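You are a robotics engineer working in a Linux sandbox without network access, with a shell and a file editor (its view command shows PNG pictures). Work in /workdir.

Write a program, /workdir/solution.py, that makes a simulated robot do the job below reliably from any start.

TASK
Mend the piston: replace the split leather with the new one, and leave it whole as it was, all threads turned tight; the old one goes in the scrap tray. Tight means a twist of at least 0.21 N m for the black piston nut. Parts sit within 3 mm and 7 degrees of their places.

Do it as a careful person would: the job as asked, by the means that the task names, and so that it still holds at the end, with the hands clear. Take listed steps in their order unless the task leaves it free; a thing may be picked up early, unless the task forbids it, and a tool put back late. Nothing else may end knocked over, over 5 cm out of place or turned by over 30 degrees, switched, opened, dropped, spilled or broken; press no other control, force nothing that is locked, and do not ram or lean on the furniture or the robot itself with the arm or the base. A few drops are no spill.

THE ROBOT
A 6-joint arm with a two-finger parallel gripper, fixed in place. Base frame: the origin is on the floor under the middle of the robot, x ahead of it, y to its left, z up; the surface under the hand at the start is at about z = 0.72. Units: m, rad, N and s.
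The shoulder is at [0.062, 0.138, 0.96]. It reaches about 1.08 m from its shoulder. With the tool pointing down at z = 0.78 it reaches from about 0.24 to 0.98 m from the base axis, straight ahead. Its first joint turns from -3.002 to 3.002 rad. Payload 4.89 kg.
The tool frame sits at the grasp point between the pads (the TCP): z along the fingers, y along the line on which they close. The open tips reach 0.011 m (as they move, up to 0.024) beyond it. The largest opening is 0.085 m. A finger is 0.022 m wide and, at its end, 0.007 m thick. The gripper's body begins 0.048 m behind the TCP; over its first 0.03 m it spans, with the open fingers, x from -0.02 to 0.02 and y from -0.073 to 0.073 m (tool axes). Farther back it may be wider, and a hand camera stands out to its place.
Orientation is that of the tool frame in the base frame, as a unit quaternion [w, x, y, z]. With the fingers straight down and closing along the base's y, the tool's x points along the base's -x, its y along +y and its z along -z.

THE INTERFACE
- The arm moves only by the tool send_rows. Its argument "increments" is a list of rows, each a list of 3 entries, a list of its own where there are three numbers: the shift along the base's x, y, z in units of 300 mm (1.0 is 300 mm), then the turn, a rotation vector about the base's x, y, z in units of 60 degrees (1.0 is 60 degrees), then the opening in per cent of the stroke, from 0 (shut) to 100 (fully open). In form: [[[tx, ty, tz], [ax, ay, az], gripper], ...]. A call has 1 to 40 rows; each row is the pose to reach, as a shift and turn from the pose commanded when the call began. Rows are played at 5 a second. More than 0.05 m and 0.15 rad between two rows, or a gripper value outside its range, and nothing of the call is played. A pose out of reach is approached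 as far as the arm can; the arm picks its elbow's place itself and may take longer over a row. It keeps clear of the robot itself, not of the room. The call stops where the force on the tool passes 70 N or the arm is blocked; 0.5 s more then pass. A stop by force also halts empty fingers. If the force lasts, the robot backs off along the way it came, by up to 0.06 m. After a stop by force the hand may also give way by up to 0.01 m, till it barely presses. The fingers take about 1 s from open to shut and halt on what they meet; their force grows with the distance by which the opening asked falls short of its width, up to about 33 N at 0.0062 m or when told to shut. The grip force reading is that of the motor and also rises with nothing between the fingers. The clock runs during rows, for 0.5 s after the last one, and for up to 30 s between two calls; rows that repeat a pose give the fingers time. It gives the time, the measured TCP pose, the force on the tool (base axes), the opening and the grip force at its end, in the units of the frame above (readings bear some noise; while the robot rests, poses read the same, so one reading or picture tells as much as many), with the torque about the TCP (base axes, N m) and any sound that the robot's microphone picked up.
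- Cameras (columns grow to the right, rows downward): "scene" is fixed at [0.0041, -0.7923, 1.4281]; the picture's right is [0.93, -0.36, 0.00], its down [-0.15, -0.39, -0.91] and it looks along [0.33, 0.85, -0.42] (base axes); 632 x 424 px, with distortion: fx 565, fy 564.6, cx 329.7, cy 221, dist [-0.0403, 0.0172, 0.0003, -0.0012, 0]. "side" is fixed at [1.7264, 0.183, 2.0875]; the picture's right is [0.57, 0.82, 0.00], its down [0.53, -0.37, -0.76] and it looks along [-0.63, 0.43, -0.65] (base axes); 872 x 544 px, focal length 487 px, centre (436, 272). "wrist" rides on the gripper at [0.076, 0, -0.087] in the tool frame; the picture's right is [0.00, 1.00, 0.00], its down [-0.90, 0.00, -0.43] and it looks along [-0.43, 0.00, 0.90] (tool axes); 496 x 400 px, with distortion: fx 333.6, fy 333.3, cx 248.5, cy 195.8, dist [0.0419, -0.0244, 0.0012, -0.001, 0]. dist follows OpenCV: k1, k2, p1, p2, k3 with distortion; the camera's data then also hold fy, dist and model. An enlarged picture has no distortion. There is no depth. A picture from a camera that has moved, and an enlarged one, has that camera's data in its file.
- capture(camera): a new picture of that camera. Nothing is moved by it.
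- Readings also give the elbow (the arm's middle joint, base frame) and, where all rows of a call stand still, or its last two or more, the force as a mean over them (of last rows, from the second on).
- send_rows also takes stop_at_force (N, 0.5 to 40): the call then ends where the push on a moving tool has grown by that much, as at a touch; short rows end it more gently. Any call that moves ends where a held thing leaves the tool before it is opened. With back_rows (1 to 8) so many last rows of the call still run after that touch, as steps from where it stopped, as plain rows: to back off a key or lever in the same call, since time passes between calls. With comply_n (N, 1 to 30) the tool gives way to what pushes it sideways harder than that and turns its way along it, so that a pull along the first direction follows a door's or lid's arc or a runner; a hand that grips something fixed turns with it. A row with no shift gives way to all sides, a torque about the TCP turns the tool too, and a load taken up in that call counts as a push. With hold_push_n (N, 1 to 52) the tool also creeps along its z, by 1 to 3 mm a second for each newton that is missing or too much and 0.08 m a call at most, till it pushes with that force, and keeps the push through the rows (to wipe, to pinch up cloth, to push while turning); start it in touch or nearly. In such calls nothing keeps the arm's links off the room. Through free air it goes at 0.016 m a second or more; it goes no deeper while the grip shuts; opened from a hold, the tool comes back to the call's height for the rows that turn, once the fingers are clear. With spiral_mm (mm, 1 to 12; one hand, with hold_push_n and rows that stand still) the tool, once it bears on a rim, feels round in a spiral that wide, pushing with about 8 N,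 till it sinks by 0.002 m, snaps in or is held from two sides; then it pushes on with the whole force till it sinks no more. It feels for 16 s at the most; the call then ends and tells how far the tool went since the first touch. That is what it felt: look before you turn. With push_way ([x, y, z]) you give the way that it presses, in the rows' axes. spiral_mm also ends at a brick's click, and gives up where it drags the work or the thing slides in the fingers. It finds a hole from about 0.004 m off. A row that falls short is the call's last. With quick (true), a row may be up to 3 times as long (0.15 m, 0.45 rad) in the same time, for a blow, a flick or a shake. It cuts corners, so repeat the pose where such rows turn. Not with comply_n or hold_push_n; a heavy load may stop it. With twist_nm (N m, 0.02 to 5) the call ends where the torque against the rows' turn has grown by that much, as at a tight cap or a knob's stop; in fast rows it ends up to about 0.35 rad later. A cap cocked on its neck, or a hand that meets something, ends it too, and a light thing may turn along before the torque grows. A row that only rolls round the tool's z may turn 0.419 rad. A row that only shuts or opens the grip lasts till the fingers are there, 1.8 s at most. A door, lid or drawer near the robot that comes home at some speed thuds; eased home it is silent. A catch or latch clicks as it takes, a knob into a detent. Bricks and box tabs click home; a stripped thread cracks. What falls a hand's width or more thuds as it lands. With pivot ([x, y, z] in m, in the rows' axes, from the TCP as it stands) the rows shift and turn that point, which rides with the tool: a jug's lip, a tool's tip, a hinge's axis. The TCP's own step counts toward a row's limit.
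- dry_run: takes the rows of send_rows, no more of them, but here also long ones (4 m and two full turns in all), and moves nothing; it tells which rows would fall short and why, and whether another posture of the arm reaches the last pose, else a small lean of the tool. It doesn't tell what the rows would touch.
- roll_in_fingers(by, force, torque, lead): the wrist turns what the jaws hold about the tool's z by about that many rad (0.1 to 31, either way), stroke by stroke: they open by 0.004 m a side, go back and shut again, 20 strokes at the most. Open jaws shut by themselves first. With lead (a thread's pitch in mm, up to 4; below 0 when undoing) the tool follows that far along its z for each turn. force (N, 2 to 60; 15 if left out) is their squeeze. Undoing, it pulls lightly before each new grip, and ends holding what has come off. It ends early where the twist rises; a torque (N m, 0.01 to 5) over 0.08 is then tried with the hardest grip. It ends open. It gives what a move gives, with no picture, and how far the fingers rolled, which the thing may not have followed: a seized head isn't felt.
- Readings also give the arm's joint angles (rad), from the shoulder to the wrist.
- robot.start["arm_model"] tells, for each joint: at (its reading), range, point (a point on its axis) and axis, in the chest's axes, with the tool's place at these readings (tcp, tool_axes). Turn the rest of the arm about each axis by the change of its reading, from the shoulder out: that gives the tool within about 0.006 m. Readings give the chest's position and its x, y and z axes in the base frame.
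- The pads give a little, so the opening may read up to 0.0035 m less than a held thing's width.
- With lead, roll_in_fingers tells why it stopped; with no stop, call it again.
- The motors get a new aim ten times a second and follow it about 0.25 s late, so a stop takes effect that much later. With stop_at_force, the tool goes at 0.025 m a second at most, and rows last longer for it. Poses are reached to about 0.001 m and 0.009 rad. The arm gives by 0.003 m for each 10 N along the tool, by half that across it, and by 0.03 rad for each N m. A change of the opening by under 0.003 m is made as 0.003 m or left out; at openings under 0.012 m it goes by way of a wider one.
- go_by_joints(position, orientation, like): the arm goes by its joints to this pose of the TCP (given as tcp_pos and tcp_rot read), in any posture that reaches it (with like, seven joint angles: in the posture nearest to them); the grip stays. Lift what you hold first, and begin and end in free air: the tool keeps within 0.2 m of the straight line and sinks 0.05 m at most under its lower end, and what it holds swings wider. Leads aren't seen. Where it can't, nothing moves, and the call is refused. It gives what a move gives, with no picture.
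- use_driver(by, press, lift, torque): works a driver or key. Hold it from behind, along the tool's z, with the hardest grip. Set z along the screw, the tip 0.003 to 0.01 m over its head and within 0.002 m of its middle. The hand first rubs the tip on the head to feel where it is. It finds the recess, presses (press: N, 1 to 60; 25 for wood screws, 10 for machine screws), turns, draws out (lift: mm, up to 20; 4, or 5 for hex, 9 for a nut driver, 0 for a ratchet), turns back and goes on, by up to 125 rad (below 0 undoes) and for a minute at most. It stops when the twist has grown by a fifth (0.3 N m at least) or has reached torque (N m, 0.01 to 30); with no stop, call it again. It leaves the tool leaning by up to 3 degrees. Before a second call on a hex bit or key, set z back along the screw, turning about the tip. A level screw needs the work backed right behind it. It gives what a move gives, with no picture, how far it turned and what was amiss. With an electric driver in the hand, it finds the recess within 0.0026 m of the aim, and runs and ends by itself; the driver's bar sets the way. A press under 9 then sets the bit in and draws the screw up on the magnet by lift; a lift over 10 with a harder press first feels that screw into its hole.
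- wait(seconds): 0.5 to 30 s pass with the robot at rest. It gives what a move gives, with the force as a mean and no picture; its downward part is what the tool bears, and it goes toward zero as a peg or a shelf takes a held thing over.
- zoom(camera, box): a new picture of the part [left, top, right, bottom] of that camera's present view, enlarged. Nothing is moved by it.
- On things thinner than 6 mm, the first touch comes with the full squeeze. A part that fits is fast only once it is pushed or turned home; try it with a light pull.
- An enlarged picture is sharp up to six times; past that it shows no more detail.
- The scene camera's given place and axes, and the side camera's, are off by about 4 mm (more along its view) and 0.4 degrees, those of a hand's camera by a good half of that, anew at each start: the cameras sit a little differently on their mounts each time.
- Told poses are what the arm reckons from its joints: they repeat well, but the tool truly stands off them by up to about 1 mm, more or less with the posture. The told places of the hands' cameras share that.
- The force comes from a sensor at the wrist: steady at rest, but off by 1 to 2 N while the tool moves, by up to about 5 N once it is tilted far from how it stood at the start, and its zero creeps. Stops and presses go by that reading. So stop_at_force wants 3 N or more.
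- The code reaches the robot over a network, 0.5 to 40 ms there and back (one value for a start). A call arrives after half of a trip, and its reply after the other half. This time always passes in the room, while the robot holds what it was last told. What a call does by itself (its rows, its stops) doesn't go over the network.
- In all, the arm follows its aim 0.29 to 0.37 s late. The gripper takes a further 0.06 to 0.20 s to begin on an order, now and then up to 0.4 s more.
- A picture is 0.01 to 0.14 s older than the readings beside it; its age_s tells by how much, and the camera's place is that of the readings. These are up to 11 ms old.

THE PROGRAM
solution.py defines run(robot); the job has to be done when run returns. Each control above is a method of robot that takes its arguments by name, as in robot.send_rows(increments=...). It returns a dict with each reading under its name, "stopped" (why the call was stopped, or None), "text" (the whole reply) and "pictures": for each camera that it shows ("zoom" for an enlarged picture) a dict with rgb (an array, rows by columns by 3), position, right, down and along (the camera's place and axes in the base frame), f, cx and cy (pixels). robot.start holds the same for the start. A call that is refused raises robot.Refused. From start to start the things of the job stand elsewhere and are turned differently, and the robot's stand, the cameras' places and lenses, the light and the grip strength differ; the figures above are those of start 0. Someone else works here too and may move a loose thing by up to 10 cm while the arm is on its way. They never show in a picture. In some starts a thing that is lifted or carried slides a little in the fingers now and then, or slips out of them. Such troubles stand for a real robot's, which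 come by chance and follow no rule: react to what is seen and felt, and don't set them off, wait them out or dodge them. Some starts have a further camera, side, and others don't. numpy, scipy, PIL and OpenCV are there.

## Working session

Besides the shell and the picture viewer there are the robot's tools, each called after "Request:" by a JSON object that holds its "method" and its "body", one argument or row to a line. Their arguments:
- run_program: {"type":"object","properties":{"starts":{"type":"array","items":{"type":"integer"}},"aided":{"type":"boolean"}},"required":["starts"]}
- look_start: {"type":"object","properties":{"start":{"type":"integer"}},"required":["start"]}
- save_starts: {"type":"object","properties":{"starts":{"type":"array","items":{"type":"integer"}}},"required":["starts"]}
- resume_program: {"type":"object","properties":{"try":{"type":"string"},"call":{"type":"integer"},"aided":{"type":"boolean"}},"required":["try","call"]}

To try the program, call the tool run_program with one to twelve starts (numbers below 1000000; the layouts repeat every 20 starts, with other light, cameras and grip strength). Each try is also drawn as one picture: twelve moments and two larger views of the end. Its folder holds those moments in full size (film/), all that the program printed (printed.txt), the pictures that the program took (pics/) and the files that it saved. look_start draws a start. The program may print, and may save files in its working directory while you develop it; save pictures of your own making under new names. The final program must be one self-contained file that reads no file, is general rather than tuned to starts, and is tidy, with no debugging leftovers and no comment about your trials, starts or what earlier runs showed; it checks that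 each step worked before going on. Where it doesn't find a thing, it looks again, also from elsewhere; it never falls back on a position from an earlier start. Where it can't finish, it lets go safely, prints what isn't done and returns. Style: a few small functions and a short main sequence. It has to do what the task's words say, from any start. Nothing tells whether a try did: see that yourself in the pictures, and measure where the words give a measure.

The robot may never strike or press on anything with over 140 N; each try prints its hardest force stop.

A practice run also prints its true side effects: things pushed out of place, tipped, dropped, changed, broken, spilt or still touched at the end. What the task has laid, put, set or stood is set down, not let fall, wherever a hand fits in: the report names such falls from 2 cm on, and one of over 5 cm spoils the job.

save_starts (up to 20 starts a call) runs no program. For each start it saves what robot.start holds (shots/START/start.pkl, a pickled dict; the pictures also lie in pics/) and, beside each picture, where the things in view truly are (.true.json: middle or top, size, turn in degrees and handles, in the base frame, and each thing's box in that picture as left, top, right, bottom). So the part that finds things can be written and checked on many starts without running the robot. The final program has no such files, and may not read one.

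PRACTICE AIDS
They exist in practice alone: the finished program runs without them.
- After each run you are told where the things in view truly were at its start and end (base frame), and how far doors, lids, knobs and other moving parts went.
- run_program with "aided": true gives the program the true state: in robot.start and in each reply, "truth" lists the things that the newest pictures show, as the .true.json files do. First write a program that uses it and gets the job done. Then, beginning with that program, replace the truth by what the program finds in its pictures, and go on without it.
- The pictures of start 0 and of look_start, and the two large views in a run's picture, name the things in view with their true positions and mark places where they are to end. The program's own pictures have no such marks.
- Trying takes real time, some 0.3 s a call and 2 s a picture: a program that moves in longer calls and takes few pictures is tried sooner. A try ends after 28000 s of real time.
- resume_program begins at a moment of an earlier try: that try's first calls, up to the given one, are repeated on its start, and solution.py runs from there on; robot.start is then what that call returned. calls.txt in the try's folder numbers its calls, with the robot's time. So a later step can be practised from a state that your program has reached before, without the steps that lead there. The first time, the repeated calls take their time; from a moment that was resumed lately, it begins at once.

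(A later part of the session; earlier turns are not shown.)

Request:
{"method": "run_program", "body": {
  "starts": [0,8,10,18,11,12,4,17],
  "aided": true
}}

```text
start 0: the program ran to its end; ended at 542 s after 270 calls; force stops 0; side effects: none; picture: runs/012_start0/film.png
truly, at the start (base frame, m): new leather middle [0.612, 0.242, 0.726], turned 106.0 degrees; brass spreader middle [0.78, 0.37, 0.748], turned -90.0 degrees; red valve disc middle [0.78, 0.37, 0.763], turned -90.0 degrees; black piston nut middle [0.78, 0.37, 0.775], turned -90.0 degrees; split leather middle [0.78, 0.37, 0.741], turned -90.0 degrees; scrap top [0.609, 0.011, 0.724], turned -94.0 degrees; scrap tray middle [0.609, 0.011, 0.731], turned -94.0 degrees
truly, at the end (base frame, m): new leather middle [0.78, 0.369, 0.741], turned 105.0 degrees; brass spreader middle [0.78, 0.37, 0.748], turned -89.0 degrees; red valve disc middle [0.616, 0.301, 0.725], turned -90.0 degrees; black piston nut middle [0.662, 0.369, 0.727], turned 57.0 degrees; split leather middle [0.608, 0.01, 0.73], turned -95.0 degrees; scrap top [0.609, 0.011, 0.724], turned -94.0 degrees; scrap tray middle [0.609, 0.011, 0.731], turned -94.0 degrees
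ows2  t=520 p=[0.6158, 0.2998, 0.762] yaw=0.01 lean=[0.004 0.006] F=[0.0, -0.4, -0.4] Mz=-0.02 op=0.0544 gf=0.1 
    #257 send_rows8 {'stop_at_force': 5} t=522 p=[0.6156, 0.2999, 0.7439] yaw=0.00 lean=[0.004 0.006] F=[-0.4, -0.3, -0.2] Mz=-0.02 op=0.054 gf=0.1 
    #258 send_rows4  t=525 p=[0.6156, 0.2999, 0.7444] yaw=0.01 lean=[0.004 0.006] F=[0.3, -0.8, 1.7] Mz=-0.01 op=0.0391 gf=22.4 mean force: [-0.5, -0.63, 1.41]
  <pick True
  >mount valve disc 
    >slip_on valve disc 0.038 
      #259 send_rows6  t=526 p=[0.6152, 0.2996, 0.7755] yaw=0.00 lean=[0.004 0.006] F=[-0.3, -0.4, -1.2] Mz=-0.04 op=0.0391 gf=22.5 
      #260 send_rows9  t=529 p=[0.7796, 0.369, 0.8131] yaw=0.00 lean=[0.004 0.006] F=[-0.6, -0.6, -0.8] Mz=-0.03 op=0.0391 gf=21.7 
      >check_hold valve disc 
        #261 capture 
        #262 zoom [167, 176, 328, 337]
        fit valve disc guess=[0.7796 0.369  0.7984] top=[0.7855 0.369  0.7906] n=[-4.8  0.2] agree=0.68 err(mm)=[ 5.9 -0.  -8.4] truetilt=0
      <check_hold False
    <slip_on False
    >park valve disc 
      >set_down valve disc [0.6152 0.2996 0.7197] 0 None 
        #263 send_rows9  t=532 p=[0.615, 0.2994, 0.777] yaw=0.01 lean=[0.004 0.006] F=[-0.2, -0.2, -0.9] Mz=-0.03 op=0.0391 gf=22.0 
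        #264 send_rows14 {'stop_at_force': 4} t=535 p=[0.6155, 0.3001, 0.7442] yaw=0.00 lean=[0.004 0.006] F=[-0.3, 0.1, 0.0] Mz=-0.01 op=0.0391 gf=21.8 stopped in row 13: the force on the tool changed by as much as was asked; the commanded pose now lies on the row's line, as far along as the tool got
        >let_go valve disc 
          #265 send_rows4  t=536 p=[0.6155, 0.3001, 0.7442] yaw=0.00 lean=[0.004 0.006] F=[-0.4, -0.5, -0.3] Mz=-0.01 op=0.054 gf=0.0 mean force: [-0.34, -0.33, -0.29]
          #266 send_rows6  t=538 p=[0.6153, 0.3001, 0.83] yaw=0.00 lean=[0.006 0.006] F=[0.1, -0.3, -1.1] Mz=-0.02 op=0.054 gf=0.1 
      <set_down True
  >locate valve disc 
    #267 send_rows2  t=540 p=[0.6149, 0.2992, 0.8289] yaw=0.00 lean=[0.004 0.006] F=[0.0, -0.4, -0.7] Mz=-0.02 op=0.0852 gf=0.0 
    #268 capture 
    #269 zoom [196, 124, 297, 225]
    fit valve disc guess=[0.615  0.2994 0.7297] top=[0.6156 0.3002 0.7293] n=[0.1 0.1] agree=0.98 err(mm)=[-0.4 -0.8 -0.7] truetilt=0
  <locate Pose([0.6155 0.3002 0.7297] tilt 0.0)
Not finished: the valve disc did not get to its place.
>withdraw 
  #270 send_rows7  t=542 p=[0.615, 0.2994, 1.0502] yaw=0.00 lean=[0.004 0.006] F=[-0.3, -0.5, -1.0] Mz=-0.02 op=0.0852 gf=0.0 
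END t 542.1 calls 270 cpu 4.1

start 8: the program ran to its end; ended at 696 s after 285 calls; force stops 0; side effects: none; picture: runs/012_start8/film.png
truly, at the start (base frame, m): new leather middle [0.665, 0.235, 0.726], turned -94.0 degrees; brass spreader middle [0.63, 0.32, 0.748], turned -90.0 degrees; red valve disc middle [0.63, 0.32, 0.763], turned -90.0 degrees; black piston nut middle [0.63, 0.32, 0.775], turned -90.0 degrees; split leather middle [0.63, 0.32, 0.741], turned -90.0 degrees; scrap top [0.526, 0.062, 0.724], turned -70.0 degrees; scrap tray middle [0.526, 0.062, 0.731], turned -70.0 degrees; pump piston leaflet middle [0.909, 0.282, 0.853], turned -89.0 degrees
truly, at the end (base frame, m): new leather middle [0.631, 0.32, 0.741], turned -45.0 degrees; brass spreader middle [0.631, 0.32, 0.748], turned -90.0 degrees; red valve disc middle [0.629, 0.32, 0.763], turned -112.0 degrees; black piston nut middle [0.63, 0.32, 0.775], turned 60.0 degrees; split leather middle [0.524, 0.063, 0.73], turned -69.0 degrees; scrap top [0.526, 0.062, 0.724], turned -70.0 degrees; pump piston leaflet middle [0.909, 0.282, 0.853], turned -89.0 degrees; blue dripper middle [0.624, 0.542, 0.743], turned -90.0 degrees; blue dripper middle [0.668, 0.542, 0.743], turned -90.0 degrees; red dripper middle [0.712, 0.542, 0.743], turned -90.0 degrees; white stopper middle [0.756, 0.542, 0.739], turned -90.0 degrees; red dripper middle [0.624, 0.588, 0.743], turned -90.0 degrees; green dripper middle [0.668, 0.588, 0.743], turned -90.0 degrees; white stopper middle [0.712, 0.588, 0.739], turned -90.0 degrees; scrap tray middle [0.526, 0.062, 0.731], turned -70.0 degrees; red dripper middle [0.756, 0.588, 0.743], turned -90.0 degrees
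.3207, 0.8111] yaw=-0.00 lean=[ 0.002 -0.   ] F=[-0.2, 0.3, -0.1] Mz=0.01 op=0.0308 gf=29.7 
      #274 send_rows6 {'stop_at_force': 4} t=512 p=[0.6308, 0.32, 0.803] yaw=-0.00 lean=[ 0.002 -0.002] F=[0.0, 0.1, 0.9] Mz=-0.02 op=0.0308 gf=30.2 stopped in row 5: the force on the tool changed by as much as was asked; the commanded pose now lies on the row's line, as far along as the tool got
    <slip_on True
    >screw_down 
      #275 roll_in_fingers0 {'by': 16, 'force': 30, 'lead': np.float64(1.5), 'torque': 0.3} t=581 p=[0.6296, 0.3198, 0.7993] yaw=-0.29 lean=[ 0.002 -0.002] F=[-0.3, -0.1, -0.1] Mz=-0.01 op=0.0456 gf=0.0 mean force: [-0.53, -0.02, -0.04] / fingers rolled: 16.005 / strokes: 7
      #276 send_rows4  t=582 p=[0.6296, 0.3198, 0.7992] yaw=-0.00 lean=[ 0.002 -0.   ] F=[-0.5, -0.4, -0.1] Mz=0.02 op=0.0456 gf=0.0 
      #277 roll_in_fingers0 {'by': 16, 'force': 30, 'lead': np.float64(1.5), 'torque': 0.3} t=649 p=[0.6294, 0.3201, 0.795] yaw=-0.28 lean=[0.011 0.005] F=[-0.6, -0.3, 0.0] Mz=-0.01 op=0.0456 gf=0.2 mean force: [-0.49, -0.21, -0.12] / fingers rolled: 16.005 / strokes: 7
      #278 send_rows3  t=651 p=[0.6304, 0.3204, 0.795] yaw=0.00 lean=[0. 0.] F=[-0.3, 0.0, -0.2] Mz=0.0 op=0.0456 gf=0.1 
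      #279 roll_in_fingers0 {'by': 16, 'force': 30, 'lead': np.float64(1.5), 'torque': 0.3} t=689 p=[0.6296, 0.3202, 0.7939] yaw=0.25 lean=[0.008 0.001] F=[-0.3, -0.5, -0.1] Mz=-0.03 op=0.0464 gf=0.1 mean force: [-0.22, -0.17, -0.29] / fingers rolled: 5.794 / strokes: 5 / stopped: the twist at the wrist rose to the torque asked for
    >let_go piston nut 
      #280 send_rows4  t=691 p=[0.6296, 0.3202, 0.794] yaw=0.25 lean=[0.008 0.001] F=[-0.2, -0.3, -0.3] Mz=-0.03 op=0.0432 gf=0.1 mean force: [-0.39, -0.31, -0.29]
      #281 send_rows3  t=692 p=[0.63, 0.32, 0.8295] yaw=0.25 lean=[0.008 0.001] F=[0.2, 0.0, -0.8] Mz=0.0 op=0.0432 gf=0.2 
  >locate piston nut 
    #282 send_rows3  t=693 p=[0.6297, 0.3198, 0.7994] yaw=-0.00 lean=[-0.004  0.002] F=[0.0, -0.2, -0.2] Mz=-0.01 op=0.0852 gf=0.0 
    #283 capture 
    #284 zoom [177, 189, 315, 326]
    fit piston nut guess=[0.6303 0.32   0.7827] top=[0.6294 0.32   0.7837] n=[ 1.3 -0.1] agree=0.83 err(mm)=[-0.8 -0.   1.2] truetilt=0
  <locate Pose([0.6294 0.32   0.7837] tilt 1.3)
The piston is mended and the split leather is in the scrap tray.
>withdraw 
  #285 send_rows8  t=696 p=[0.6294, 0.3198, 1.0501] yaw=-0.00 lean=[-0.004  0.002] F=[0.1, 0.1, -1.0] Mz=-0.02 op=0.0852 gf=0.0 
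END t 695.6 calls 285 cpu 3.9

start 10: the program ran to its end; ended at 573 s after 279 calls; force stops 0; side effects: none; picture: runs/012_start10/film.png
truly, at the start (base frame, m): new leather middle [0.761, 0.097, 0.726], turned -167.0 degrees; brass spreader middle [0.68, 0.37, 0.748], turned -90.0 degrees; red valve disc middle [0.68, 0.37, 0.763], turned -90.0 degrees; black piston nut middle [0.68, 0.37, 0.775], turned -90.0 degrees; split leather middle [0.68, 0.37, 0.741], turned -90.0 degrees; scrap top [0.519, 0.045, 0.724], turned -85.0 degrees
truly, at the end (base frame, m): new leather middle [0.681, 0.37, 0.741], turned -166.0 degrees; brass spreader middle [0.68, 0.369, 0.748], turned -90.0 degrees; red valve disc middle [0.549, 0.454, 0.725], turned -62.0 degrees; black piston nut middle [0.56, 0.37, 0.727], turned 60.0 degrees; split leather middle [0.516, 0.045, 0.73], turned -94.0 degrees; scrap top [0.519, 0.045, 0.724], turned -85.0 degrees; blue dripper middle [0.674, 0.592, 0.743], turned -90.0 degrees; blue dripper middle [0.718, 0.592, 0.743], turned -90.0 degrees; red dripper middle [0.674, 0.638, 0.743], turned -90.0 degrees; green dripper middle [0.718, 0.638, 0.743], turned -90.0 degrees; red dripper middle [0.762, 0.592, 0.743], turned -90.0 degrees; white stopper middle [0.806, 0.592, 0.739], turned -90.0 degrees
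 0.454, 0.7767] yaw=-0.34 lean=[-0.004 -0.001] F=[-0.1, 0.7, -0.2] Mz=0.0 op=0.0376 gf=22.2 hardest press of base, trunk or arm so far: 82 N / stops so far: 1
      #269 send_rows8  t=560 p=[0.681, 0.3686, 0.8137] yaw=-0.01 lean=[0.    0.002] F=[-0.5, 0.9, 0.3] Mz=0.0 op=0.0376 gf=22.4 hardest press of base, trunk or arm so far: 82 N / stops so far: 1
      >check_hold valve disc 
        #270 capture 
        #271 zoom [160, 179, 328, 347]
        fit valve disc guess=[0.681  0.3686 0.7989] top=[0.6865 0.3689 0.7917] n=[-4.7 -0.4] agree=0.62 err(mm)=[ 5.9 -0.1 -7.2] truetilt=0
      <check_hold False
    <slip_on False
    >park valve disc 
      >set_down valve disc [0.5484 0.4537 0.72  ] 0 None 
        #272 send_rows8  t=562 p=[0.5482, 0.4544, 0.7769] yaw=-0.01 lean=[0.    0.002] F=[0.2, 0.7, 0.3] Mz=-0.01 op=0.0376 gf=22.2 hardest press of base, trunk or arm so far: 82 N / stops so far: 1
        #273 send_rows14 {'stop_at_force': 4} t=566 p=[0.5485, 0.4536, 0.7446] yaw=-0.01 lean=[0.    0.002] F=[-0.1, 0.8, 1.1] Mz=0.02 op=0.0376 gf=22.2 hardest press of base, trunk or arm so far: 82 N / stops so far: 1 / stopped in row 13: the force on the tool changed by as much as was asked; the commanded pose now lies on the row's line, as far along as the tool got
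        >let_go valve disc 
          #274 send_rows4  t=568 p=[0.5485, 0.4536, 0.7446] yaw=-0.01 lean=[0.    0.002] F=[-0.2, 0.5, 0.5] Mz=0.01 op=0.0536 gf=0.1 mean force: [-0.2, 0.52, 0.81] / hardest press of base, trunk or arm so far: 82 N / stops so far: 1
          #275 send_rows6  t=569 p=[0.5486, 0.4537, 0.8303] yaw=-0.01 lean=[0.    0.002] F=[-0.4, 0.3, 0.5] Mz=0.0 op=0.0536 gf=0.0 hardest press of base, trunk or arm so far: 82 N / stops so far: 1
      <set_down True
  >locate valve disc 
    #276 send_rows2  t=571 p=[0.5479, 0.4539, 0.8298] yaw=-0.01 lean=[0.    0.002] F=[0.1, 0.1, 0.3] Mz=0.0 op=0.0852 gf=0.0 hardest press of base, trunk or arm so far: 82 N / stops so far: 1
    #277 capture 
    #278 zoom [194, 124, 298, 228]
    fit valve disc guess=[0.5482 0.4544 0.73  ] top=[0.5488 0.4541 0.7298] n=[ 0.2 -0.2] agree=0.97 err(mm)=[-0.2  0.1 -0.2] truetilt=0
  <locate Pose([0.5487 0.4541 0.73  ] tilt 0.0)
Not finished: the valve disc did not get to its place.
>withdraw 
  #279 send_rows7  t=573 p=[0.5481, 0.4541, 1.0506] yaw=-0.01 lean=[0.    0.002] F=[0.0, 0.5, -0.4] Mz=-0.02 op=0.0852 gf=0.1 hardest press of base, trunk or arm so far: 82 N / stops so far: 1
END t 573.0 calls 279 cpu 3.7

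start 18: the program ran to its end; ended at 576 s after 304 calls; force stops 0; side effects: none; picture: runs/012_start18/film.png
truly, at the start (base frame, m): new leather middle [0.838, 0.046, 0.726], turned 75.0 degrees; brass spreader middle [0.73, 0.27, 0.748], turned -90.0 degrees; red valve disc middle [0.73, 0.27, 0.763], turned -90.0 degrees; black piston nut middle [0.73, 0.27, 0.775], turned -90.0 degrees; split leather middle [0.73, 0.27, 0.741], turned -90.0 degrees; scrap top [0.55, -0.093, 0.724], turned -56.0 degrees; blue dripper middle [0.724, 0.492, 0.743], turned -90.0 degrees; red dripper middle [0.724, 0.538, 0.743], turned -90.0 degrees
truly, at the end (base frame, m): new leather middle [0.73, 0.27, 0.741], turned 75.0 degrees; brass spreader middle [0.73, 0.27, 0.748], turned -100.0 degrees; red valve disc middle [0.59, 0.353, 0.725], turned -100.0 degrees; black piston nut middle [0.611, 0.269, 0.727], turned 29.0 degrees; split leather middle [0.55, -0.094, 0.73], turned -56.0 degrees; scrap top [0.55, -0.093, 0.724], turned -56.0 degrees; blue dripper middle [0.724, 0.492, 0.743], turned -90.0 degrees; blue dripper middle [0.768, 0.492, 0.743], turned -90.0 degrees; red dripper middle [0.724, 0.538, 0.743], turned -90.0 degrees; green dripper middle [0.768, 0.538, 0.743], turned -90.0 degrees; red dripper middle [0.812, 0.492, 0.743], turned -90.0 degrees; white stopper middle [0.856, 0.492, 0.739], turned -90.0 degrees; red dripper middle [0.856, 0.538, 0.743], turned -90.0 degrees
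0 send_rows2  t=554 p=[0.5906, 0.3528, 0.7624] yaw=0.70 lean=[ 0.001 -0.002] F=[0.1, -0.1, 1.3] Mz=0.02 op=0.0542 gf=0.1 
    #291 send_rows8 {'stop_at_force': 5} t=556 p=[0.5903, 0.3527, 0.7433] yaw=0.70 lean=[ 0.001 -0.002] F=[0.3, 0.3, 1.2] Mz=0.03 op=0.0542 gf=0.1 
    #292 send_rows4  t=558 p=[0.5903, 0.3527, 0.7437] yaw=0.70 lean=[ 0.001 -0.002] F=[0.1, 0.2, 1.2] Mz=0.03 op=0.0386 gf=20.1 mean force: [0.28, 0.22, 1.34]
  <pick True
  >mount valve disc 
    >slip_on valve disc 0.038 
      #293 send_rows6  t=560 p=[0.59, 0.3531, 0.7754] yaw=0.70 lean=[ 0.001 -0.002] F=[-0.1, 0.7, 0.3] Mz=0.0 op=0.0386 gf=20.2 
      #294 send_rows9  t=563 p=[0.7311, 0.2696, 0.8128] yaw=-0.00 lean=[0.008 0.004] F=[0.2, 0.4, 0.9] Mz=0.02 op=0.0386 gf=20.0 
      >check_hold valve disc 
        #295 capture 
        #296 zoom [159, 182, 326, 349]
        fit valve disc guess=[0.7311 0.2696 0.7991] top=[0.7356 0.2695 0.7926] n=[-4.9  0. ] agree=0.71 err(mm)=[ 6.  -0.5 -6.4] truetilt=0
      <check_hold False
    <slip_on False
    >park valve disc 
      >set_down valve disc [0.5909 0.3533 0.72  ] 0 None 
        #297 send_rows9  t=565 p=[0.5913, 0.3536, 0.776] yaw=-0.00 lean=[-0.002  0.004] F=[0.5, 0.4, 0.8] Mz=0.01 op=0.0386 gf=20.5 
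        #298 send_rows14 {'stop_at_force': 4} t=568 p=[0.5911, 0.3533, 0.7436] yaw=-0.00 lean=[-0.002  0.004] F=[-0.1, 0.2, 1.7] Mz=0.01 op=0.0386 gf=20.0 stopped in row 13: the force on the tool changed by as much as was asked; the commanded pose now lies on the row's line, as far along as the tool got
        >let_go valve disc 
          #299 send_rows4  t=570 p=[0.5911, 0.3533, 0.7436] yaw=-0.00 lean=[-0.004  0.004] F=[-0.1, 0.5, 1.2] Mz=0.02 op=0.0534 gf=0.1 mean force: [-0.08, 0.28, 1.34]
          #300 send_rows6  t=572 p=[0.5908, 0.3534, 0.83] yaw=-0.00 lean=[-0.004  0.004] F=[0.4, 0.3, 0.7] Mz=0.0 op=0.0534 gf=0.1 
      <set_down True
  >locate valve disc 
    #301 send_rows2  t=573 p=[0.5908, 0.3534, 0.8301] yaw=-0.00 lean=[-0.004  0.004] F=[0.2, 0.2, 0.3] Mz=0.0 op=0.085 gf=0.0 
    #302 capture 
    #303 zoom [193, 126, 296, 229]
    fit valve disc guess=[0.5913 0.3536 0.73  ] top=[0.5914 0.3531 0.7297] n=[-0.2  0.2] agree=1.00 err(mm)=[ 1.4  0.  -0.3] truetilt=0
  <locate Pose([0.5912 0.3531 0.73  ] tilt 0.0)
Not finished: the valve disc did not get to its place.
>withdraw 
  #304 send_rows7  t=576 p=[0.5908, 0.3538, 1.0498] yaw=0.00 lean=[-0.002  0.004] F=[0.2, 0.2, 0.5] Mz=0.01 op=0.085 gf=0.0 
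END t 575.5 calls 304 cpu 4.3

start 11: the program ran to its end; ended at 579 s after 297 calls; force stops 0; side effects: none; picture: runs/012_start11/film.png
truly, at the start (base frame, m): new leather middle [0.86, 0.076, 0.726], turned 105.0 degrees; brass spreader middle [0.78, 0.32, 0.748], turned -90.0 degrees; red valve disc middle [0.78, 0.32, 0.763], turned -90.0 degrees; black piston nut middle [0.78, 0.32, 0.775], turned -90.0 degrees; split leather middle [0.78, 0.32, 0.741], turned -90.0 degrees; scrap top [0.581, 0.065, 0.724], turned -75.0 degrees; scrap tray middle [0.581, 0.065, 0.731], turned -75.0 degrees
truly, at the end (base frame, m): new leather middle [0.78, 0.32, 0.741], turned 105.0 degrees; brass spreader middle [0.781, 0.32, 0.748], turned -90.0 degrees; red valve disc middle [0.64, 0.409, 0.725], turned 12.0 degrees; black piston nut middle [0.661, 0.32, 0.727], turned 61.0 degrees; split leather middle [0.579, 0.065, 0.73], turned -76.0 degrees; scrap top [0.581, 0.065, 0.724], turned -75.0 degrees; blue dripper middle [0.774, 0.542, 0.743], turned -90.0 degrees; blue dripper middle [0.818, 0.542, 0.743], turned -90.0 degrees; red dripper middle [0.774, 0.588, 0.743], turned -90.0 degrees; green dripper middle [0.818, 0.588, 0.743], turned -90.0 degrees; red dripper middle [0.862, 0.542, 0.743], turned -90.0 degrees; white stopper middle [0.862, 0.588, 0.739], turned -90.0 degrees; white stopper middle [0.906, 0.542, 0.739], turned -90.0 degrees; red dripper middle [0.906, 0.588, 0.743], turned -90.0 degrees
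3 send_rows2  t=557 p=[0.6402, 0.4073, 0.7622] yaw=1.04 lean=[ 0.002 -0.003] F=[0.1, -1.0, 1.0] Mz=0.01 op=0.054 gf=0.0 
    #284 send_rows8 {'stop_at_force': 5} t=559 p=[0.6388, 0.4086, 0.7447] yaw=1.04 lean=[ 0.002 -0.003] F=[0.3, -0.1, 0.2] Mz=0.0 op=0.054 gf=0.0 
    #285 send_rows4  t=561 p=[0.6388, 0.4085, 0.745] yaw=1.04 lean=[ 0.003 -0.001] F=[0.4, 0.1, 2.9] Mz=0.0 op=0.038 gf=22.5 mean force: [-0.03, -0.39, 2.35]
  <pick True
  >mount valve disc 
    >slip_on valve disc 0.038 
      #286 send_rows6  t=563 p=[0.6385, 0.4083, 0.7754] yaw=1.04 lean=[ 0.002 -0.003] F=[-0.1, -0.7, -0.2] Mz=-0.04 op=0.038 gf=22.7 
      #287 send_rows9  t=566 p=[0.7805, 0.3204, 0.8146] yaw=0.00 lean=[ 0.004 -0.004] F=[-0.1, -0.6, -0.2] Mz=-0.01 op=0.038 gf=22.0 
      >check_hold valve disc 
        #288 capture 
        #289 zoom [166, 180, 331, 345]
        fit valve disc guess=[0.7805 0.3204 0.7997] top=[0.7869 0.3205 0.7912] n=[-5.2  0.4] agree=0.60 err(mm)=[ 6.3  0.5 -8.8] truetilt=0
      <check_hold False
    <slip_on False
    >park valve disc 
      >set_down valve disc [0.6392 0.4087 0.7201] 0 None 
        #290 send_rows9  t=568 p=[0.6394, 0.4084, 0.7771] yaw=0.00 lean=[-0.002 -0.   ] F=[0.7, -1.0, -0.4] Mz=-0.02 op=0.038 gf=21.9 
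        #291 send_rows14 {'stop_at_force': 4} t=571 p=[0.6393, 0.4094, 0.7452] yaw=0.00 lean=[ 0.    -0.002] F=[0.4, -1.1, 0.7] Mz=-0.01 op=0.038 gf=22.4 stopped in row 13: the force on the tool changed by as much as was asked; the commanded pose now lies on the row's line, as far along as the tool got
        >let_go valve disc 
          #292 send_rows4  t=573 p=[0.6393, 0.4094, 0.7452] yaw=0.00 lean=[0. 0.] F=[0.5, -0.8, 0.3] Mz=-0.01 op=0.054 gf=0.0 mean force: [0.42, -1.04, 0.34]
          #293 send_rows6  t=575 p=[0.639, 0.4092, 0.8299] yaw=0.00 lean=[0. 0.] F=[-0.2, -0.7, -0.2] Mz=-0.04 op=0.054 gf=0.0 
      <set_down True
  >locate valve disc 
    #294 send_rows2  t=577 p=[0.639, 0.4091, 0.8299] yaw=0.00 lean=[ 0.    -0.002] F=[0.0, -0.8, -0.3] Mz=-0.03 op=0.0848 gf=0.1 
    #295 capture 
    #296 zoom [196, 126, 298, 228]
    fit valve disc guess=[0.6394 0.4084 0.7301] top=[0.6392 0.4096 0.7301] n=[ 0.5 -0.1] agree=1.00 err(mm)=[-0.8  0.6  0.1] truetilt=0
  <locate Pose([0.6392 0.4096 0.7301] tilt 0.0)
Not finished: the valve disc did not get to its place.
>withdraw 
  #297 send_rows7  t=579 p=[0.6393, 0.4085, 1.0503] yaw=0.00 lean=[ 0.    -0.002] F=[0.7, -0.7, 0.2] Mz=-0.03 op=0.0848 gf=0.0 
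END t 578.7 calls 297 cpu 3.8

start 12: the program ran to its end; ended at 547 s after 258 calls; force stops 0; side effects: none; picture: runs/012_start12/film.png
truly, at the start (base frame, m): new leather middle [0.716, 0.404, 0.726], turned 46.0 degrees; brass spreader middle [0.63, 0.37, 0.748], turned -90.0 degrees; red valve disc middle [0.63, 0.37, 0.763], turned -90.0 degrees; black piston nut middle [0.63, 0.37, 0.775], turned -90.0 degrees; split leather middle [0.63, 0.37, 0.741], turned -90.0 degrees; scrap top [0.459, 0.071, 0.724], turned -109.0 degrees; blue dripper middle [0.624, 0.592, 0.743], turned -90.0 degrees; scrap tray middle [0.459, 0.071, 0.731], turned -109.0 degrees; blue dripper middle [0.668, 0.592, 0.743], turned -90.0 degrees; red dripper middle [0.624, 0.638, 0.743], turned -90.0 degrees; red dripper middle [0.712, 0.592, 0.743], turned -90.0 degrees; green dripper middle [0.668, 0.638, 0.743], turned -90.0 degrees; pump piston leaflet middle [0.884, 0.334, 0.853], turned -94.0 degrees; white stopper middle [0.756, 0.592, 0.739], turned -90.0 degrees; white stopper middle [0.712, 0.638, 0.739], turned -90.0 degrees
truly, at the end (base frame, m): new leather middle [0.631, 0.37, 0.741], turned 45.0 degrees; brass spreader middle [0.631, 0.37, 0.748], turned -90.0 degrees; red valve disc middle [0.455, 0.437, 0.725], turned -90.0 degrees; black piston nut middle [0.511, 0.369, 0.727], turned 59.0 degrees; split leather middle [0.458, 0.071, 0.73], turned -109.0 degrees; scrap top [0.459, 0.071, 0.724], turned -109.0 degrees; blue dripper middle [0.624, 0.592, 0.743], turned -90.0 degrees; red dripper middle [0.624, 0.638, 0.743], turned -90.0 degrees; blue dripper middle [0.668, 0.592, 0.743], turned -90.0 degrees; green dripper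 middle [0.668, 0.638, 0.743], turned -90.0 degrees; red dripper middle [0.712, 0.592, 0.743], turned -90.0 degrees; white stopper middle [0.712, 0.638, 0.739], turned -90.0 degrees
ws2  t=525 p=[0.4541, 0.4371, 0.7617] yaw=0.00 lean=[0.006 0.   ] F=[-0.9, -0.2, 0.4] Mz=-0.03 op=0.0541 gf=0.0 
    #245 send_rows7 {'stop_at_force': 5} t=527 p=[0.4535, 0.4378, 0.7439] yaw=0.00 lean=[0.006 0.   ] F=[-0.3, 0.2, 0.9] Mz=0.0 op=0.0541 gf=0.1 
    #246 send_rows4  t=529 p=[0.4535, 0.4378, 0.7444] yaw=0.00 lean=[0.006 0.   ] F=[-0.4, 0.6, 0.6] Mz=-0.01 op=0.0388 gf=20.8 mean force: [-0.58, 0.46, 1.04]
  <pick True
  >mount valve disc 
    >slip_on valve disc 0.038 
      #247 send_rows6  t=530 p=[0.4535, 0.4375, 0.776] yaw=0.00 lean=[0.006 0.   ] F=[-0.3, -0.1, -0.3] Mz=-0.02 op=0.0388 gf=20.8 
      #248 send_rows10  t=533 p=[0.6303, 0.3702, 0.8134] yaw=0.00 lean=[0.006 0.   ] F=[-0.9, 0.0, 0.2] Mz=-0.02 op=0.0388 gf=21.2 
      >check_hold valve disc 
        #249 capture 
        #250 zoom [169, 180, 335, 345]
        fit valve disc guess=[0.6303 0.3702 0.7992] top=[0.6368 0.3701 0.7902] n=[-5.2  0.3] agree=0.69 err(mm)=[ 6.3  0.  -8.8] truetilt=0
      <check_hold False
    <slip_on False
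    >park valve disc 
      >set_down valve disc [0.4543 0.4373 0.7202] 0 None 
        #251 send_rows10  t=536 p=[0.4543, 0.437, 0.7765] yaw=0.00 lean=[0.006 0.   ] F=[-0.2, -0.8, -0.1] Mz=-0.02 op=0.0388 gf=21.7 
        #252 send_rows14 {'stop_at_force': 4} t=539 p=[0.4543, 0.437, 0.7445] yaw=-0.00 lean=[0.006 0.   ] F=[-0.9, -0.2, 1.5] Mz=-0.01 op=0.0388 gf=21.4 stopped in row 13: the force on the tool changed by as much as was asked; the commanded pose now lies on the row's line, as far along as the tool got
        >let_go valve disc 
          #253 send_rows4  t=541 p=[0.4543, 0.437, 0.7445] yaw=-0.00 lean=[0.006 0.   ] F=[-1.0, 0.0, 0.9] Mz=-0.01 op=0.0541 gf=0.1 mean force: [-1.02, -0.04, 0.91]
          #254 send_rows6  t=543 p=[0.4542, 0.4368, 0.83] yaw=-0.00 lean=[0.006 0.   ] F=[-0.4, 0.1, -0.2] Mz=-0.02 op=0.0541 gf=0.1 
      <set_down True
  >locate valve disc 
    #255 send_rows2  t=544 p=[0.4544, 0.4374, 0.8308] yaw=0.00 lean=[0.006 0.   ] F=[-0.9, -0.1, -0.4] Mz=-0.03 op=0.0852 gf=0.1 
    #256 capture 
    #257 zoom [198, 123, 300, 225]
    fit valve disc guess=[0.4543 0.437  0.7302] top=[0.4552 0.4368 0.7295] n=[0.  0.1] agree=1.00 err(mm)=[ 0.2 -0.2 -0.5] truetilt=0
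  <locate Pose([0.455  0.4368 0.7302] tilt 0.0)
Not finished: the valve disc did not get to its place.
>withdraw 
  #258 send_rows7  t=547 p=[0.4542, 0.4374, 1.0501] yaw=0.00 lean=[0.006 0.   ] F=[-0.7, -1.0, 0.1] Mz=-0.03 op=0.0852 gf=0.0 
END t 546.7 calls 258 cpu 3.9

start 4: the program ran to its end; ended at 524 s after 263 calls; force stops 0; side effects: none; picture: runs/012_start4/film.png
truly, at the start (base frame, m): new leather middle [0.789, 0.253, 0.726], turned 129.0 degrees; brass spreader middle [0.68, 0.27, 0.748], turned -90.0 degrees; red valve disc middle [0.68, 0.27, 0.763], turned -90.0 degrees; black piston nut middle [0.68, 0.27, 0.775], turned -90.0 degrees; split leather middle [0.68, 0.27, 0.741], turned -90.0 degrees; scrap top [0.708, 0.042, 0.724], turned -123.0 degrees; bee house leaflet middle [0.751, -0.28, 0.853], turned 90.0 degrees; scrap tray middle [0.708, 0.042, 0.731], turned -123.0 degrees
truly, at the end (base frame, m): new leather middle [0.679, 0.27, 0.741], turned 131.0 degrees; brass spreader middle [0.681, 0.27, 0.748], turned -90.0 degrees; red valve disc middle [0.543, 0.355, 0.725], turned -31.0 degrees; black piston nut middle [0.56, 0.27, 0.727], turned 30.0 degrees; split leather middle [0.706, 0.043, 0.73], turned -124.0 degrees; scrap top [0.708, 0.042, 0.724], turned -123.0 degrees; blue dripper middle [0.674, 0.492, 0.743], turned -90.0 degrees; blue dripper middle [0.718, 0.492, 0.743], turned -90.0 degrees; red dripper middle [0.674, 0.538, 0.743], turned -90.0 degrees; green dripper middle [0.718, 0.538, 0.743], turned -90.0 degrees; red dripper middle [0.762, 0.492, 0.743], turned -90.0 degrees; white stopper middle [0.806, 0.492, 0.739], turned -90.0 degrees
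    <line_up Pose([0.543  0.3545 0.73  ] tilt 0.0)
    #249 send_rows2  t=503 p=[0.5429, 0.3543, 0.7612] yaw=-0.35 lean=[0. 0.] F=[0.5, -0.6, 0.4] Mz=0.03 op=0.0543 gf=0.0 
    #250 send_rows7 {'stop_at_force': 5} t=505 p=[0.543, 0.355, 0.7437] yaw=-0.35 lean=[0. 0.] F=[0.9, -0.7, 0.0] Mz=0.03 op=0.0543 gf=0.0 
    #251 send_rows4  t=507 p=[0.543, 0.355, 0.7442] yaw=-0.35 lean=[0. 0.] F=[0.7, -0.5, 0.2] Mz=0.02 op=0.0376 gf=18.7 mean force: [0.7, -0.62, 0.2]
  <pick True
  >mount valve disc 
    >slip_on valve disc 0.038 
      #252 send_rows6  t=509 p=[0.5427, 0.3549, 0.7757] yaw=-0.35 lean=[0. 0.] F=[0.2, -0.7, 0.0] Mz=0.01 op=0.0376 gf=18.8 
      #253 send_rows9  t=511 p=[0.6802, 0.2701, 0.8139] yaw=0.00 lean=[ 0.006 -0.002] F=[0.2, -0.7, -0.4] Mz=0.03 op=0.0376 gf=19.5 
      >check_hold valve disc 
        #254 capture 
        #255 zoom [157, 179, 322, 344]
        fit valve disc guess=[0.6802 0.2701 0.7997] top=[0.6862 0.2698 0.7914] n=[-5.6 -0.6] agree=0.60 err(mm)=[ 5.7 -0.2 -8.6] truetilt=0
      <check_hold False
    <slip_on False
    >park valve disc 
      >set_down valve disc [0.5423 0.3549 0.72  ] 0 None 
        #256 send_rows9  t=514 p=[0.5417, 0.3549, 0.7757] yaw=0.00 lean=[0.    0.002] F=[0.1, -0.6, 0.0] Mz=0.03 op=0.0376 gf=19.5 
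        #257 send_rows14 {'stop_at_force': 4} t=517 p=[0.5423, 0.3546, 0.744] yaw=0.00 lean=[0. 0.] F=[0.2, -0.8, 0.6] Mz=0.05 op=0.0376 gf=19.4 stopped in row 13: the force on the tool changed by as much as was asked; the commanded pose now lies on the row's line, as far along as the tool got
        >let_go valve disc 
          #258 send_rows4  t=519 p=[0.5423, 0.3547, 0.744] yaw=0.00 lean=[0. 0.] F=[0.3, -0.5, 0.4] Mz=0.05 op=0.0536 gf=0.1 mean force: [0.3, -0.55, 0.42]
          #259 send_rows6  t=521 p=[0.5427, 0.3547, 0.8297] yaw=0.00 lean=[0. 0.] F=[0.6, -0.7, 0.1] Mz=0.01 op=0.0536 gf=0.1 
      <set_down True
  >locate valve disc 
    #260 send_rows2  t=522 p=[0.5416, 0.3551, 0.8299] yaw=0.00 lean=[0. 0.] F=[0.7, -0.8, 0.1] Mz=0.01 op=0.0851 gf=0.2 
    #261 capture 
    #262 zoom [191, 125, 293, 226]
    fit valve disc guess=[0.5417 0.3549 0.73  ] top=[0.5424 0.3546 0.7299] n=[ 0.3 -0. ] agree=1.00 err(mm)=[-0.6 -0.4 -0.1] truetilt=0
  <locate Pose([0.5424 0.3546 0.73  ] tilt 0.0)
Not finished: the valve disc did not get to its place.
>withdraw 
  #263 send_rows7  t=524 p=[0.5414, 0.3551, 1.0506] yaw=0.00 lean=[0.    0.002] F=[0.6, -0.9, 0.3] Mz=0.02 op=0.0851 gf=0.1 
END t 524.4 calls 263 cpu 3.9

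start 17: the program ran to its end; ended at 359 s after 195 calls; force stops 0; side effects: none; picture: runs/012_start17/film.png
truly, at the start (base frame, m): new leather middle [0.826, 0.36, 0.726], turned -35.0 degrees; brass spreader middle [0.73, 0.32, 0.748], turned -90.0 degrees; red valve disc middle [0.73, 0.32, 0.763], turned -90.0 degrees; black piston nut middle [0.73, 0.32, 0.775], turned -90.0 degrees; split leather middle [0.73, 0.32, 0.741], turned -90.0 degrees; scrap top [0.737, 0.094, 0.724], turned -124.0 degrees
truly, at the end (base frame, m): new leather middle [0.826, 0.36, 0.726], turned -35.0 degrees; brass spreader middle [0.598, 0.41, 0.73], turned -90.0 degrees; red valve disc middle [0.61, 0.24, 0.725], turned -105.0 degrees; black piston nut middle [0.609, 0.321, 0.727], turned 57.0 degrees; split leather middle [0.719, 0.216, 0.726], turned 36.0 degrees; scrap top [0.737, 0.094, 0.724], turned -124.0 degrees
] n=[-0.5  1.8] agree=0.14 err(mm)=[ 265.4 -275.8   -3.2] truetilt=180
      #181 zoom [90, 266, 139, 315]
      fit split leather guess=[ 0.998  -0.4539  0.7319] top=[ 0.9938 -0.4514  0.7285] n=[-3.2 -1.2] agree=0.11 err(mm)=[ 275.2 -667.3   -3.5] truetilt=180
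      #182 zoom [326, 193, 380, 247]
      fit split leather guess=[ 0.874  -0.1039  0.7319] top=[ 0.879  -0.0973  0.7231] n=[-0.5 -1. ] agree=0.23 err(mm)=[ 160.1 -313.2   -8.9] truetilt=180
      #183 send_rows5  t=356 p=[0.5698, -0.25, 1.05] yaw=0.00 lean=[0.002 0.002] F=[-0.6, -0.6, 0.4] Mz=-0.01 op=0.0848 gf=0.0 
      #184 capture 
      #185 zoom [356, 243, 407, 293]
      fit split leather guess=[ 0.8057 -0.0493  0.7319] top=[ 0.804  -0.0447  0.7278] n=[-1.2 -2. ] agree=0.10 err(mm)=[  85.1 -260.4   -4.2] truetilt=180
      #186 zoom [89, 243, 139, 294]
      fit split leather guess=[ 0.8077 -0.4473  0.7319] top=[ 0.807  -0.4503  0.7286] n=[-0.7 -2.3] agree=0.12 err(mm)=[  88.1 -666.    -3.4] truetilt=180
      #187 zoom [14, 364, 55, 400]
      fit split leather guess=[ 1.0637 -0.6293  0.7319] top=[ 1.0665 -0.6235  0.7311] n=[ 0.2 -1.1] agree=0.04 err(mm)=[ 347.5 -839.4   -0.9] truetilt=180
      #188 zoom [436, 364, 477, 400]
      fit split leather guess=[1.0637 0.1287 0.7319] top=[1.0596 0.1378 0.7315] n=[-0.1 -0.1] agree=0.04 err(mm)=[340.6 -78.2  -0.5] truetilt=180
      #189 send_rows5  t=357 p=[0.4207, -0.2497, 1.0496] yaw=0.00 lean=[0.002 0.002] F=[-0.6, -0.1, 0.2] Mz=-0.01 op=0.0848 gf=0.1 
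      #190 capture 
      #191 zoom [126, 362, 168, 400]
      fit split leather guess=[ 0.9132 -0.4288  0.7319] top=[ 0.9136 -0.4237  0.7292] n=[ 0.1 -1. ] agree=0.11 err(mm)=[ 194.5 -639.6   -2.8] truetilt=180
      #192 zoom [89, 243, 139, 294]
      fit split leather guess=[ 0.6592 -0.4468  0.7319] top=[ 0.6583 -0.4505  0.7272] n=[-2.7 -3.5] agree=0.14 err(mm)=[ -60.5 -666.1   -4.8] truetilt=180
      #193 zoom [359, 242, 410, 292]
      fit split leather guess=[ 0.6552 -0.0448  0.7319] top=[ 0.6541 -0.0439  0.7281] n=[-2.3  3.4] agree=0.12 err(mm)=[ -64.7 -260.3   -3.9] truetilt=180
      #194 zoom [360, 366, 401, 400]
      fit split leather guess=[ 0.9212 -0.0068  0.7319] top=[0.9339 0.0027 0.7281] n=[-1.2  0.4] agree=0.13 err(mm)=[ 215.  -213.3   -3.9] truetilt=180
Not finished: the split leather is nowhere to be seen.
>withdraw 
  #195 send_rows2  t=359 p=[0.4206, -0.2497, 1.0496] yaw=0.00 lean=[-0.     0.002] F=[-0.5, -0.2, 0.2] Mz=-0.02 op=0.0848 gf=0.0 
END t 358.6 calls 195 cpu 4.6
```

```bash
cd /workdir && n=$(grep -n -m1 "leant" runs/012_start10/printed.txt | cut -d: -f1); sed -n "$((n-14)),$((n+14))p" runs/012_start10/printed.txt | cut -c1-330; echo ------; n=$(grep -n -m1 ">scrap" runs/012_start17/printed.txt | cut -d: -f1); sed -n "$((n-6)),$((n+20))p" runs/012_start17/printed.txt | cut -c1-400
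```

```text
  <in_tray True
>choose_spots 
  #107 send_rows17  t=351 p=[0.5306, 0.3687, 0.9697] yaw=0.00 lean=[-0.002 -0.   ] F=[-0.1, -0.2, 0.8] Mz=0.01 op=0.0852 gf=0.1 
  #108 capture 
<spots [array([0.4928, 0.4248]), array([0.4868, 0.3468]), array([0.6388, 0.2588]), array([0.4928, 0.4948])]
>bring new leather mount seated 
  >locate new leather 
    #109 send_rows18  t=356 p=[0.7606, 0.0967, 0.8299] yaw=0.01 lean=[-0.002 -0.004] F=[0.6, 0.5, 2.3] Mz=0.06 op=0.0852 gf=1.0 
    #110 capture 
    #111 zoom [181, 112, 309, 241]
    fit new leather guess=[0.7604 0.0958 0.732 ] top=[0.7612 0.0968 0.7317] n=[ 0.3 -0.1] agree=0.99 err(mm)=[ 0.1 -0.1 -0.3] truetilt=0
  <locate Pose([0.761  0.0968 0.732 ] tilt 0.0)
  >pick new leather Pose([0.761  0.0968 0.732 ] tilt 0.0) 
    >line_up new leather Pose([0.761  0.0968 0.732 ] tilt 0.0) 
      #112 send_rows8  t=358 p=[0.7604, 0.0958, 0.8312] yaw=-0.85 lean=[ 0.205 -0.236] F=[-0.4, -0.4, 0.1] Mz=0.04 op=0.0852 gf=0.1 the forearm leant on something, up to 7 N
      #113 send_rows2  t=359 p=[0.7658, 0.0961, 0.8179] yaw=-0.85 lean=[ 0.217 -0.239] F=[0.1, -0.2, 1.3] Mz=0.01 op=0.0852 gf=0.0 the forearm leant on something, up to 82 N / hardest press of base, trunk or arm so far: 82 N / stops so far: 1 / stopped in row 2: the arm was blocked (forearm on something outside); the commanded p
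      #114 capture 
      #115 zoom [161, 57, 311, 207]
      fit new leather guess=[0.761  0.0968 0.732 ] top=[0.7614 0.0965 0.7353] n=[-0.1 -0.2] agree=0.98 err(mm)=[ 0.4 -0.5  3.3] truetilt=0
    <line_up Pose([0.7628 0.0947 0.732 ] tilt 0.0)
    #116 send_rows3  t=360 p=[0.7595, 0.0998, 0.7651] yaw=-0.85 lean=[ 0.218 -0.237] F=[-0.2, 0.3, 0.8] Mz=0.03 op=0.068 gf=0.0 hardest press of base, trunk or arm so far: 82 N / stops so far: 1
    #117 send_rows9 {'stop_at_force': 5} t=363 p=[0.7589, 0.0994, 0.7434] yaw=-0.85 lean=[ 0.218 -0.237] F=[-0.1, -0.1, 1.2] Mz=0.03 op=0.068 gf=0.0 hardest press of base, trunk or arm so far: 82 N / stops so far: 1
    #118 send_rows4  t=365 p=[0.7588, 0.0993, 0.744] yaw=-0.85 lean=[ 0.219 -0.236] F=[-0.5, -0.1, 3.9] Mz=0.03 op=0.052 gf=14.9 mean force: [-0.15, -0.02, 2.92] / hardest press of base, trunk or arm so far: 82 N / stops so far: 1
  <pick True
  >mount new leather 
    >slip_on new leather 0.015 
    <slip_on False
    >park new leather 
      >set_down new leather [0.4928 0.4248 0.72  ] 0 None 
------
  <in_tray False
  >pick split leather Pose([0.7299 0.3207 0.7468] tilt 0.2) 
    #94 send_rows2  t=310 p=[0.7298, 0.3194, 0.7769] yaw=0.00 lean=[ 0.    -0.002] F=[-0.9, -0.1, 0.4] Mz=0.0 op=0.0684 gf=0.1 
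    #95 send_rows8 {'stop_at_force': 5} t=312 p=[0.7299, 0.3199, 0.7556] yaw=0.00 lean=[ 0.    -0.002] F=[-0.5, 0.0, 0.2] Mz=0.01 op=0.0684 gf=0.1 
    #96 send_rows4  t=314 p=[0.7299, 0.3199, 0.7561] yaw=0.00 lean=[ 0.    -0.002] F=[-0.9, -0.1, 2.9] Mz=0.0 op=0.0524 gf=12.1 mean force: [-0.7, -0.3, 1.53]
  <pick True
  >scrap split leather 
    #97 send_rows8  t=316 p=[0.7303, 0.3205, 0.8097] yaw=0.00 lean=[ 0.    -0.002] F=[-0.4, -0.3, -0.3] Mz=0.0 op=0.0524 gf=12.0 
    #98 send_rows11  t=318 p=[0.7453, 0.2102, 0.7802] yaw=0.00 lean=[-0.     0.002] F=[-0.5, 0.2, 0.4] Mz=0.0 op=0.0488 gf=0.1 stopped in row 6: the held thing left the tool; the commanded pose is now the measured one
    >let_go split leather 
      #99 send_rows4  t=320 p=[0.7454, 0.2102, 0.7804] yaw=0.00 lean=[0. 0.] F=[-0.6, -0.1, 0.5] Mz=-0.01 op=0.0679 gf=0.0 mean force: [-0.47, -0.13, 0.72]
      #100 send_rows4  t=321 p=[0.7454, 0.2102, 0.8295] yaw=0.00 lean=[-0.     0.002] F=[-0.6, -0.2, -0.1] Mz=-0.03 op=0.0679 gf=0.1 
  >locate split leather 
    #101 send_rows2  t=323 p=[0.7454, 0.2102, 0.8295] yaw=0.00 lean=[-0.     0.002] F=[-0.7, -0.2, -0.1] Mz=-0.03 op=0.0848 gf=0.0 
    #102 capture 
    #103 zoom [184, 115, 312, 242]
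    fit split leather guess=[0.7453 0.2102 0.7319] top=[0.75   0.2049 0.7339] n=[0.5 2.1] agree=0.14 err(mm)=[ 30.9 -11.3   1.9] truetilt=180
    #104 zoom [195, 66, 330, 202]
    fit split leather guess=[0.7183 0.2183 0.7319] top=[0.718  0.216  0.7335] n=[-17.   0.] agree=0.49 err(mm)=[ 0.8 -0.   1.7] truetilt=180
    #105 zoom [395, 327, 488, 400]
    fit split leather guess=[0.9143 0.3663 0.7319] top=[0.9115 0.3614 0.736 ] n=[0.5 0.8] agree=0.14 err(mm)=[192.5 145.3   4. ] truetilt=180
    #106 zoom [0, 325, 90, 400]
    fit split leather guess=[0.9123 0.0483 0.7319] top=[0.9129 0.0364 0.7285] n=[ 0.1 -0. ] agree=0.13 err(mm)=[ 193.9 -179.6   -3.5] truetilt=180
    #107 zoom [384, 92, 496, 234]
    fit split leather guess=[0.7299 0.3202 0.7469] top=[0.7302 0.321  0.7428] n=[-3.6 -5.2] agree=0.24 err(mm)=[ 11.6 105.5  10.9] truetilt=180
    >search split leather detect [0.7453 0.2102] 
      #108 send_rows9  t=325 p=[0.6851, 0.2099, 1.0504] yaw=0.00 lean=[-0.     0.002] F=[-0.1, -0.5, 0.2] Mz=-0.01 op=0.0848 gf=0.0 
```

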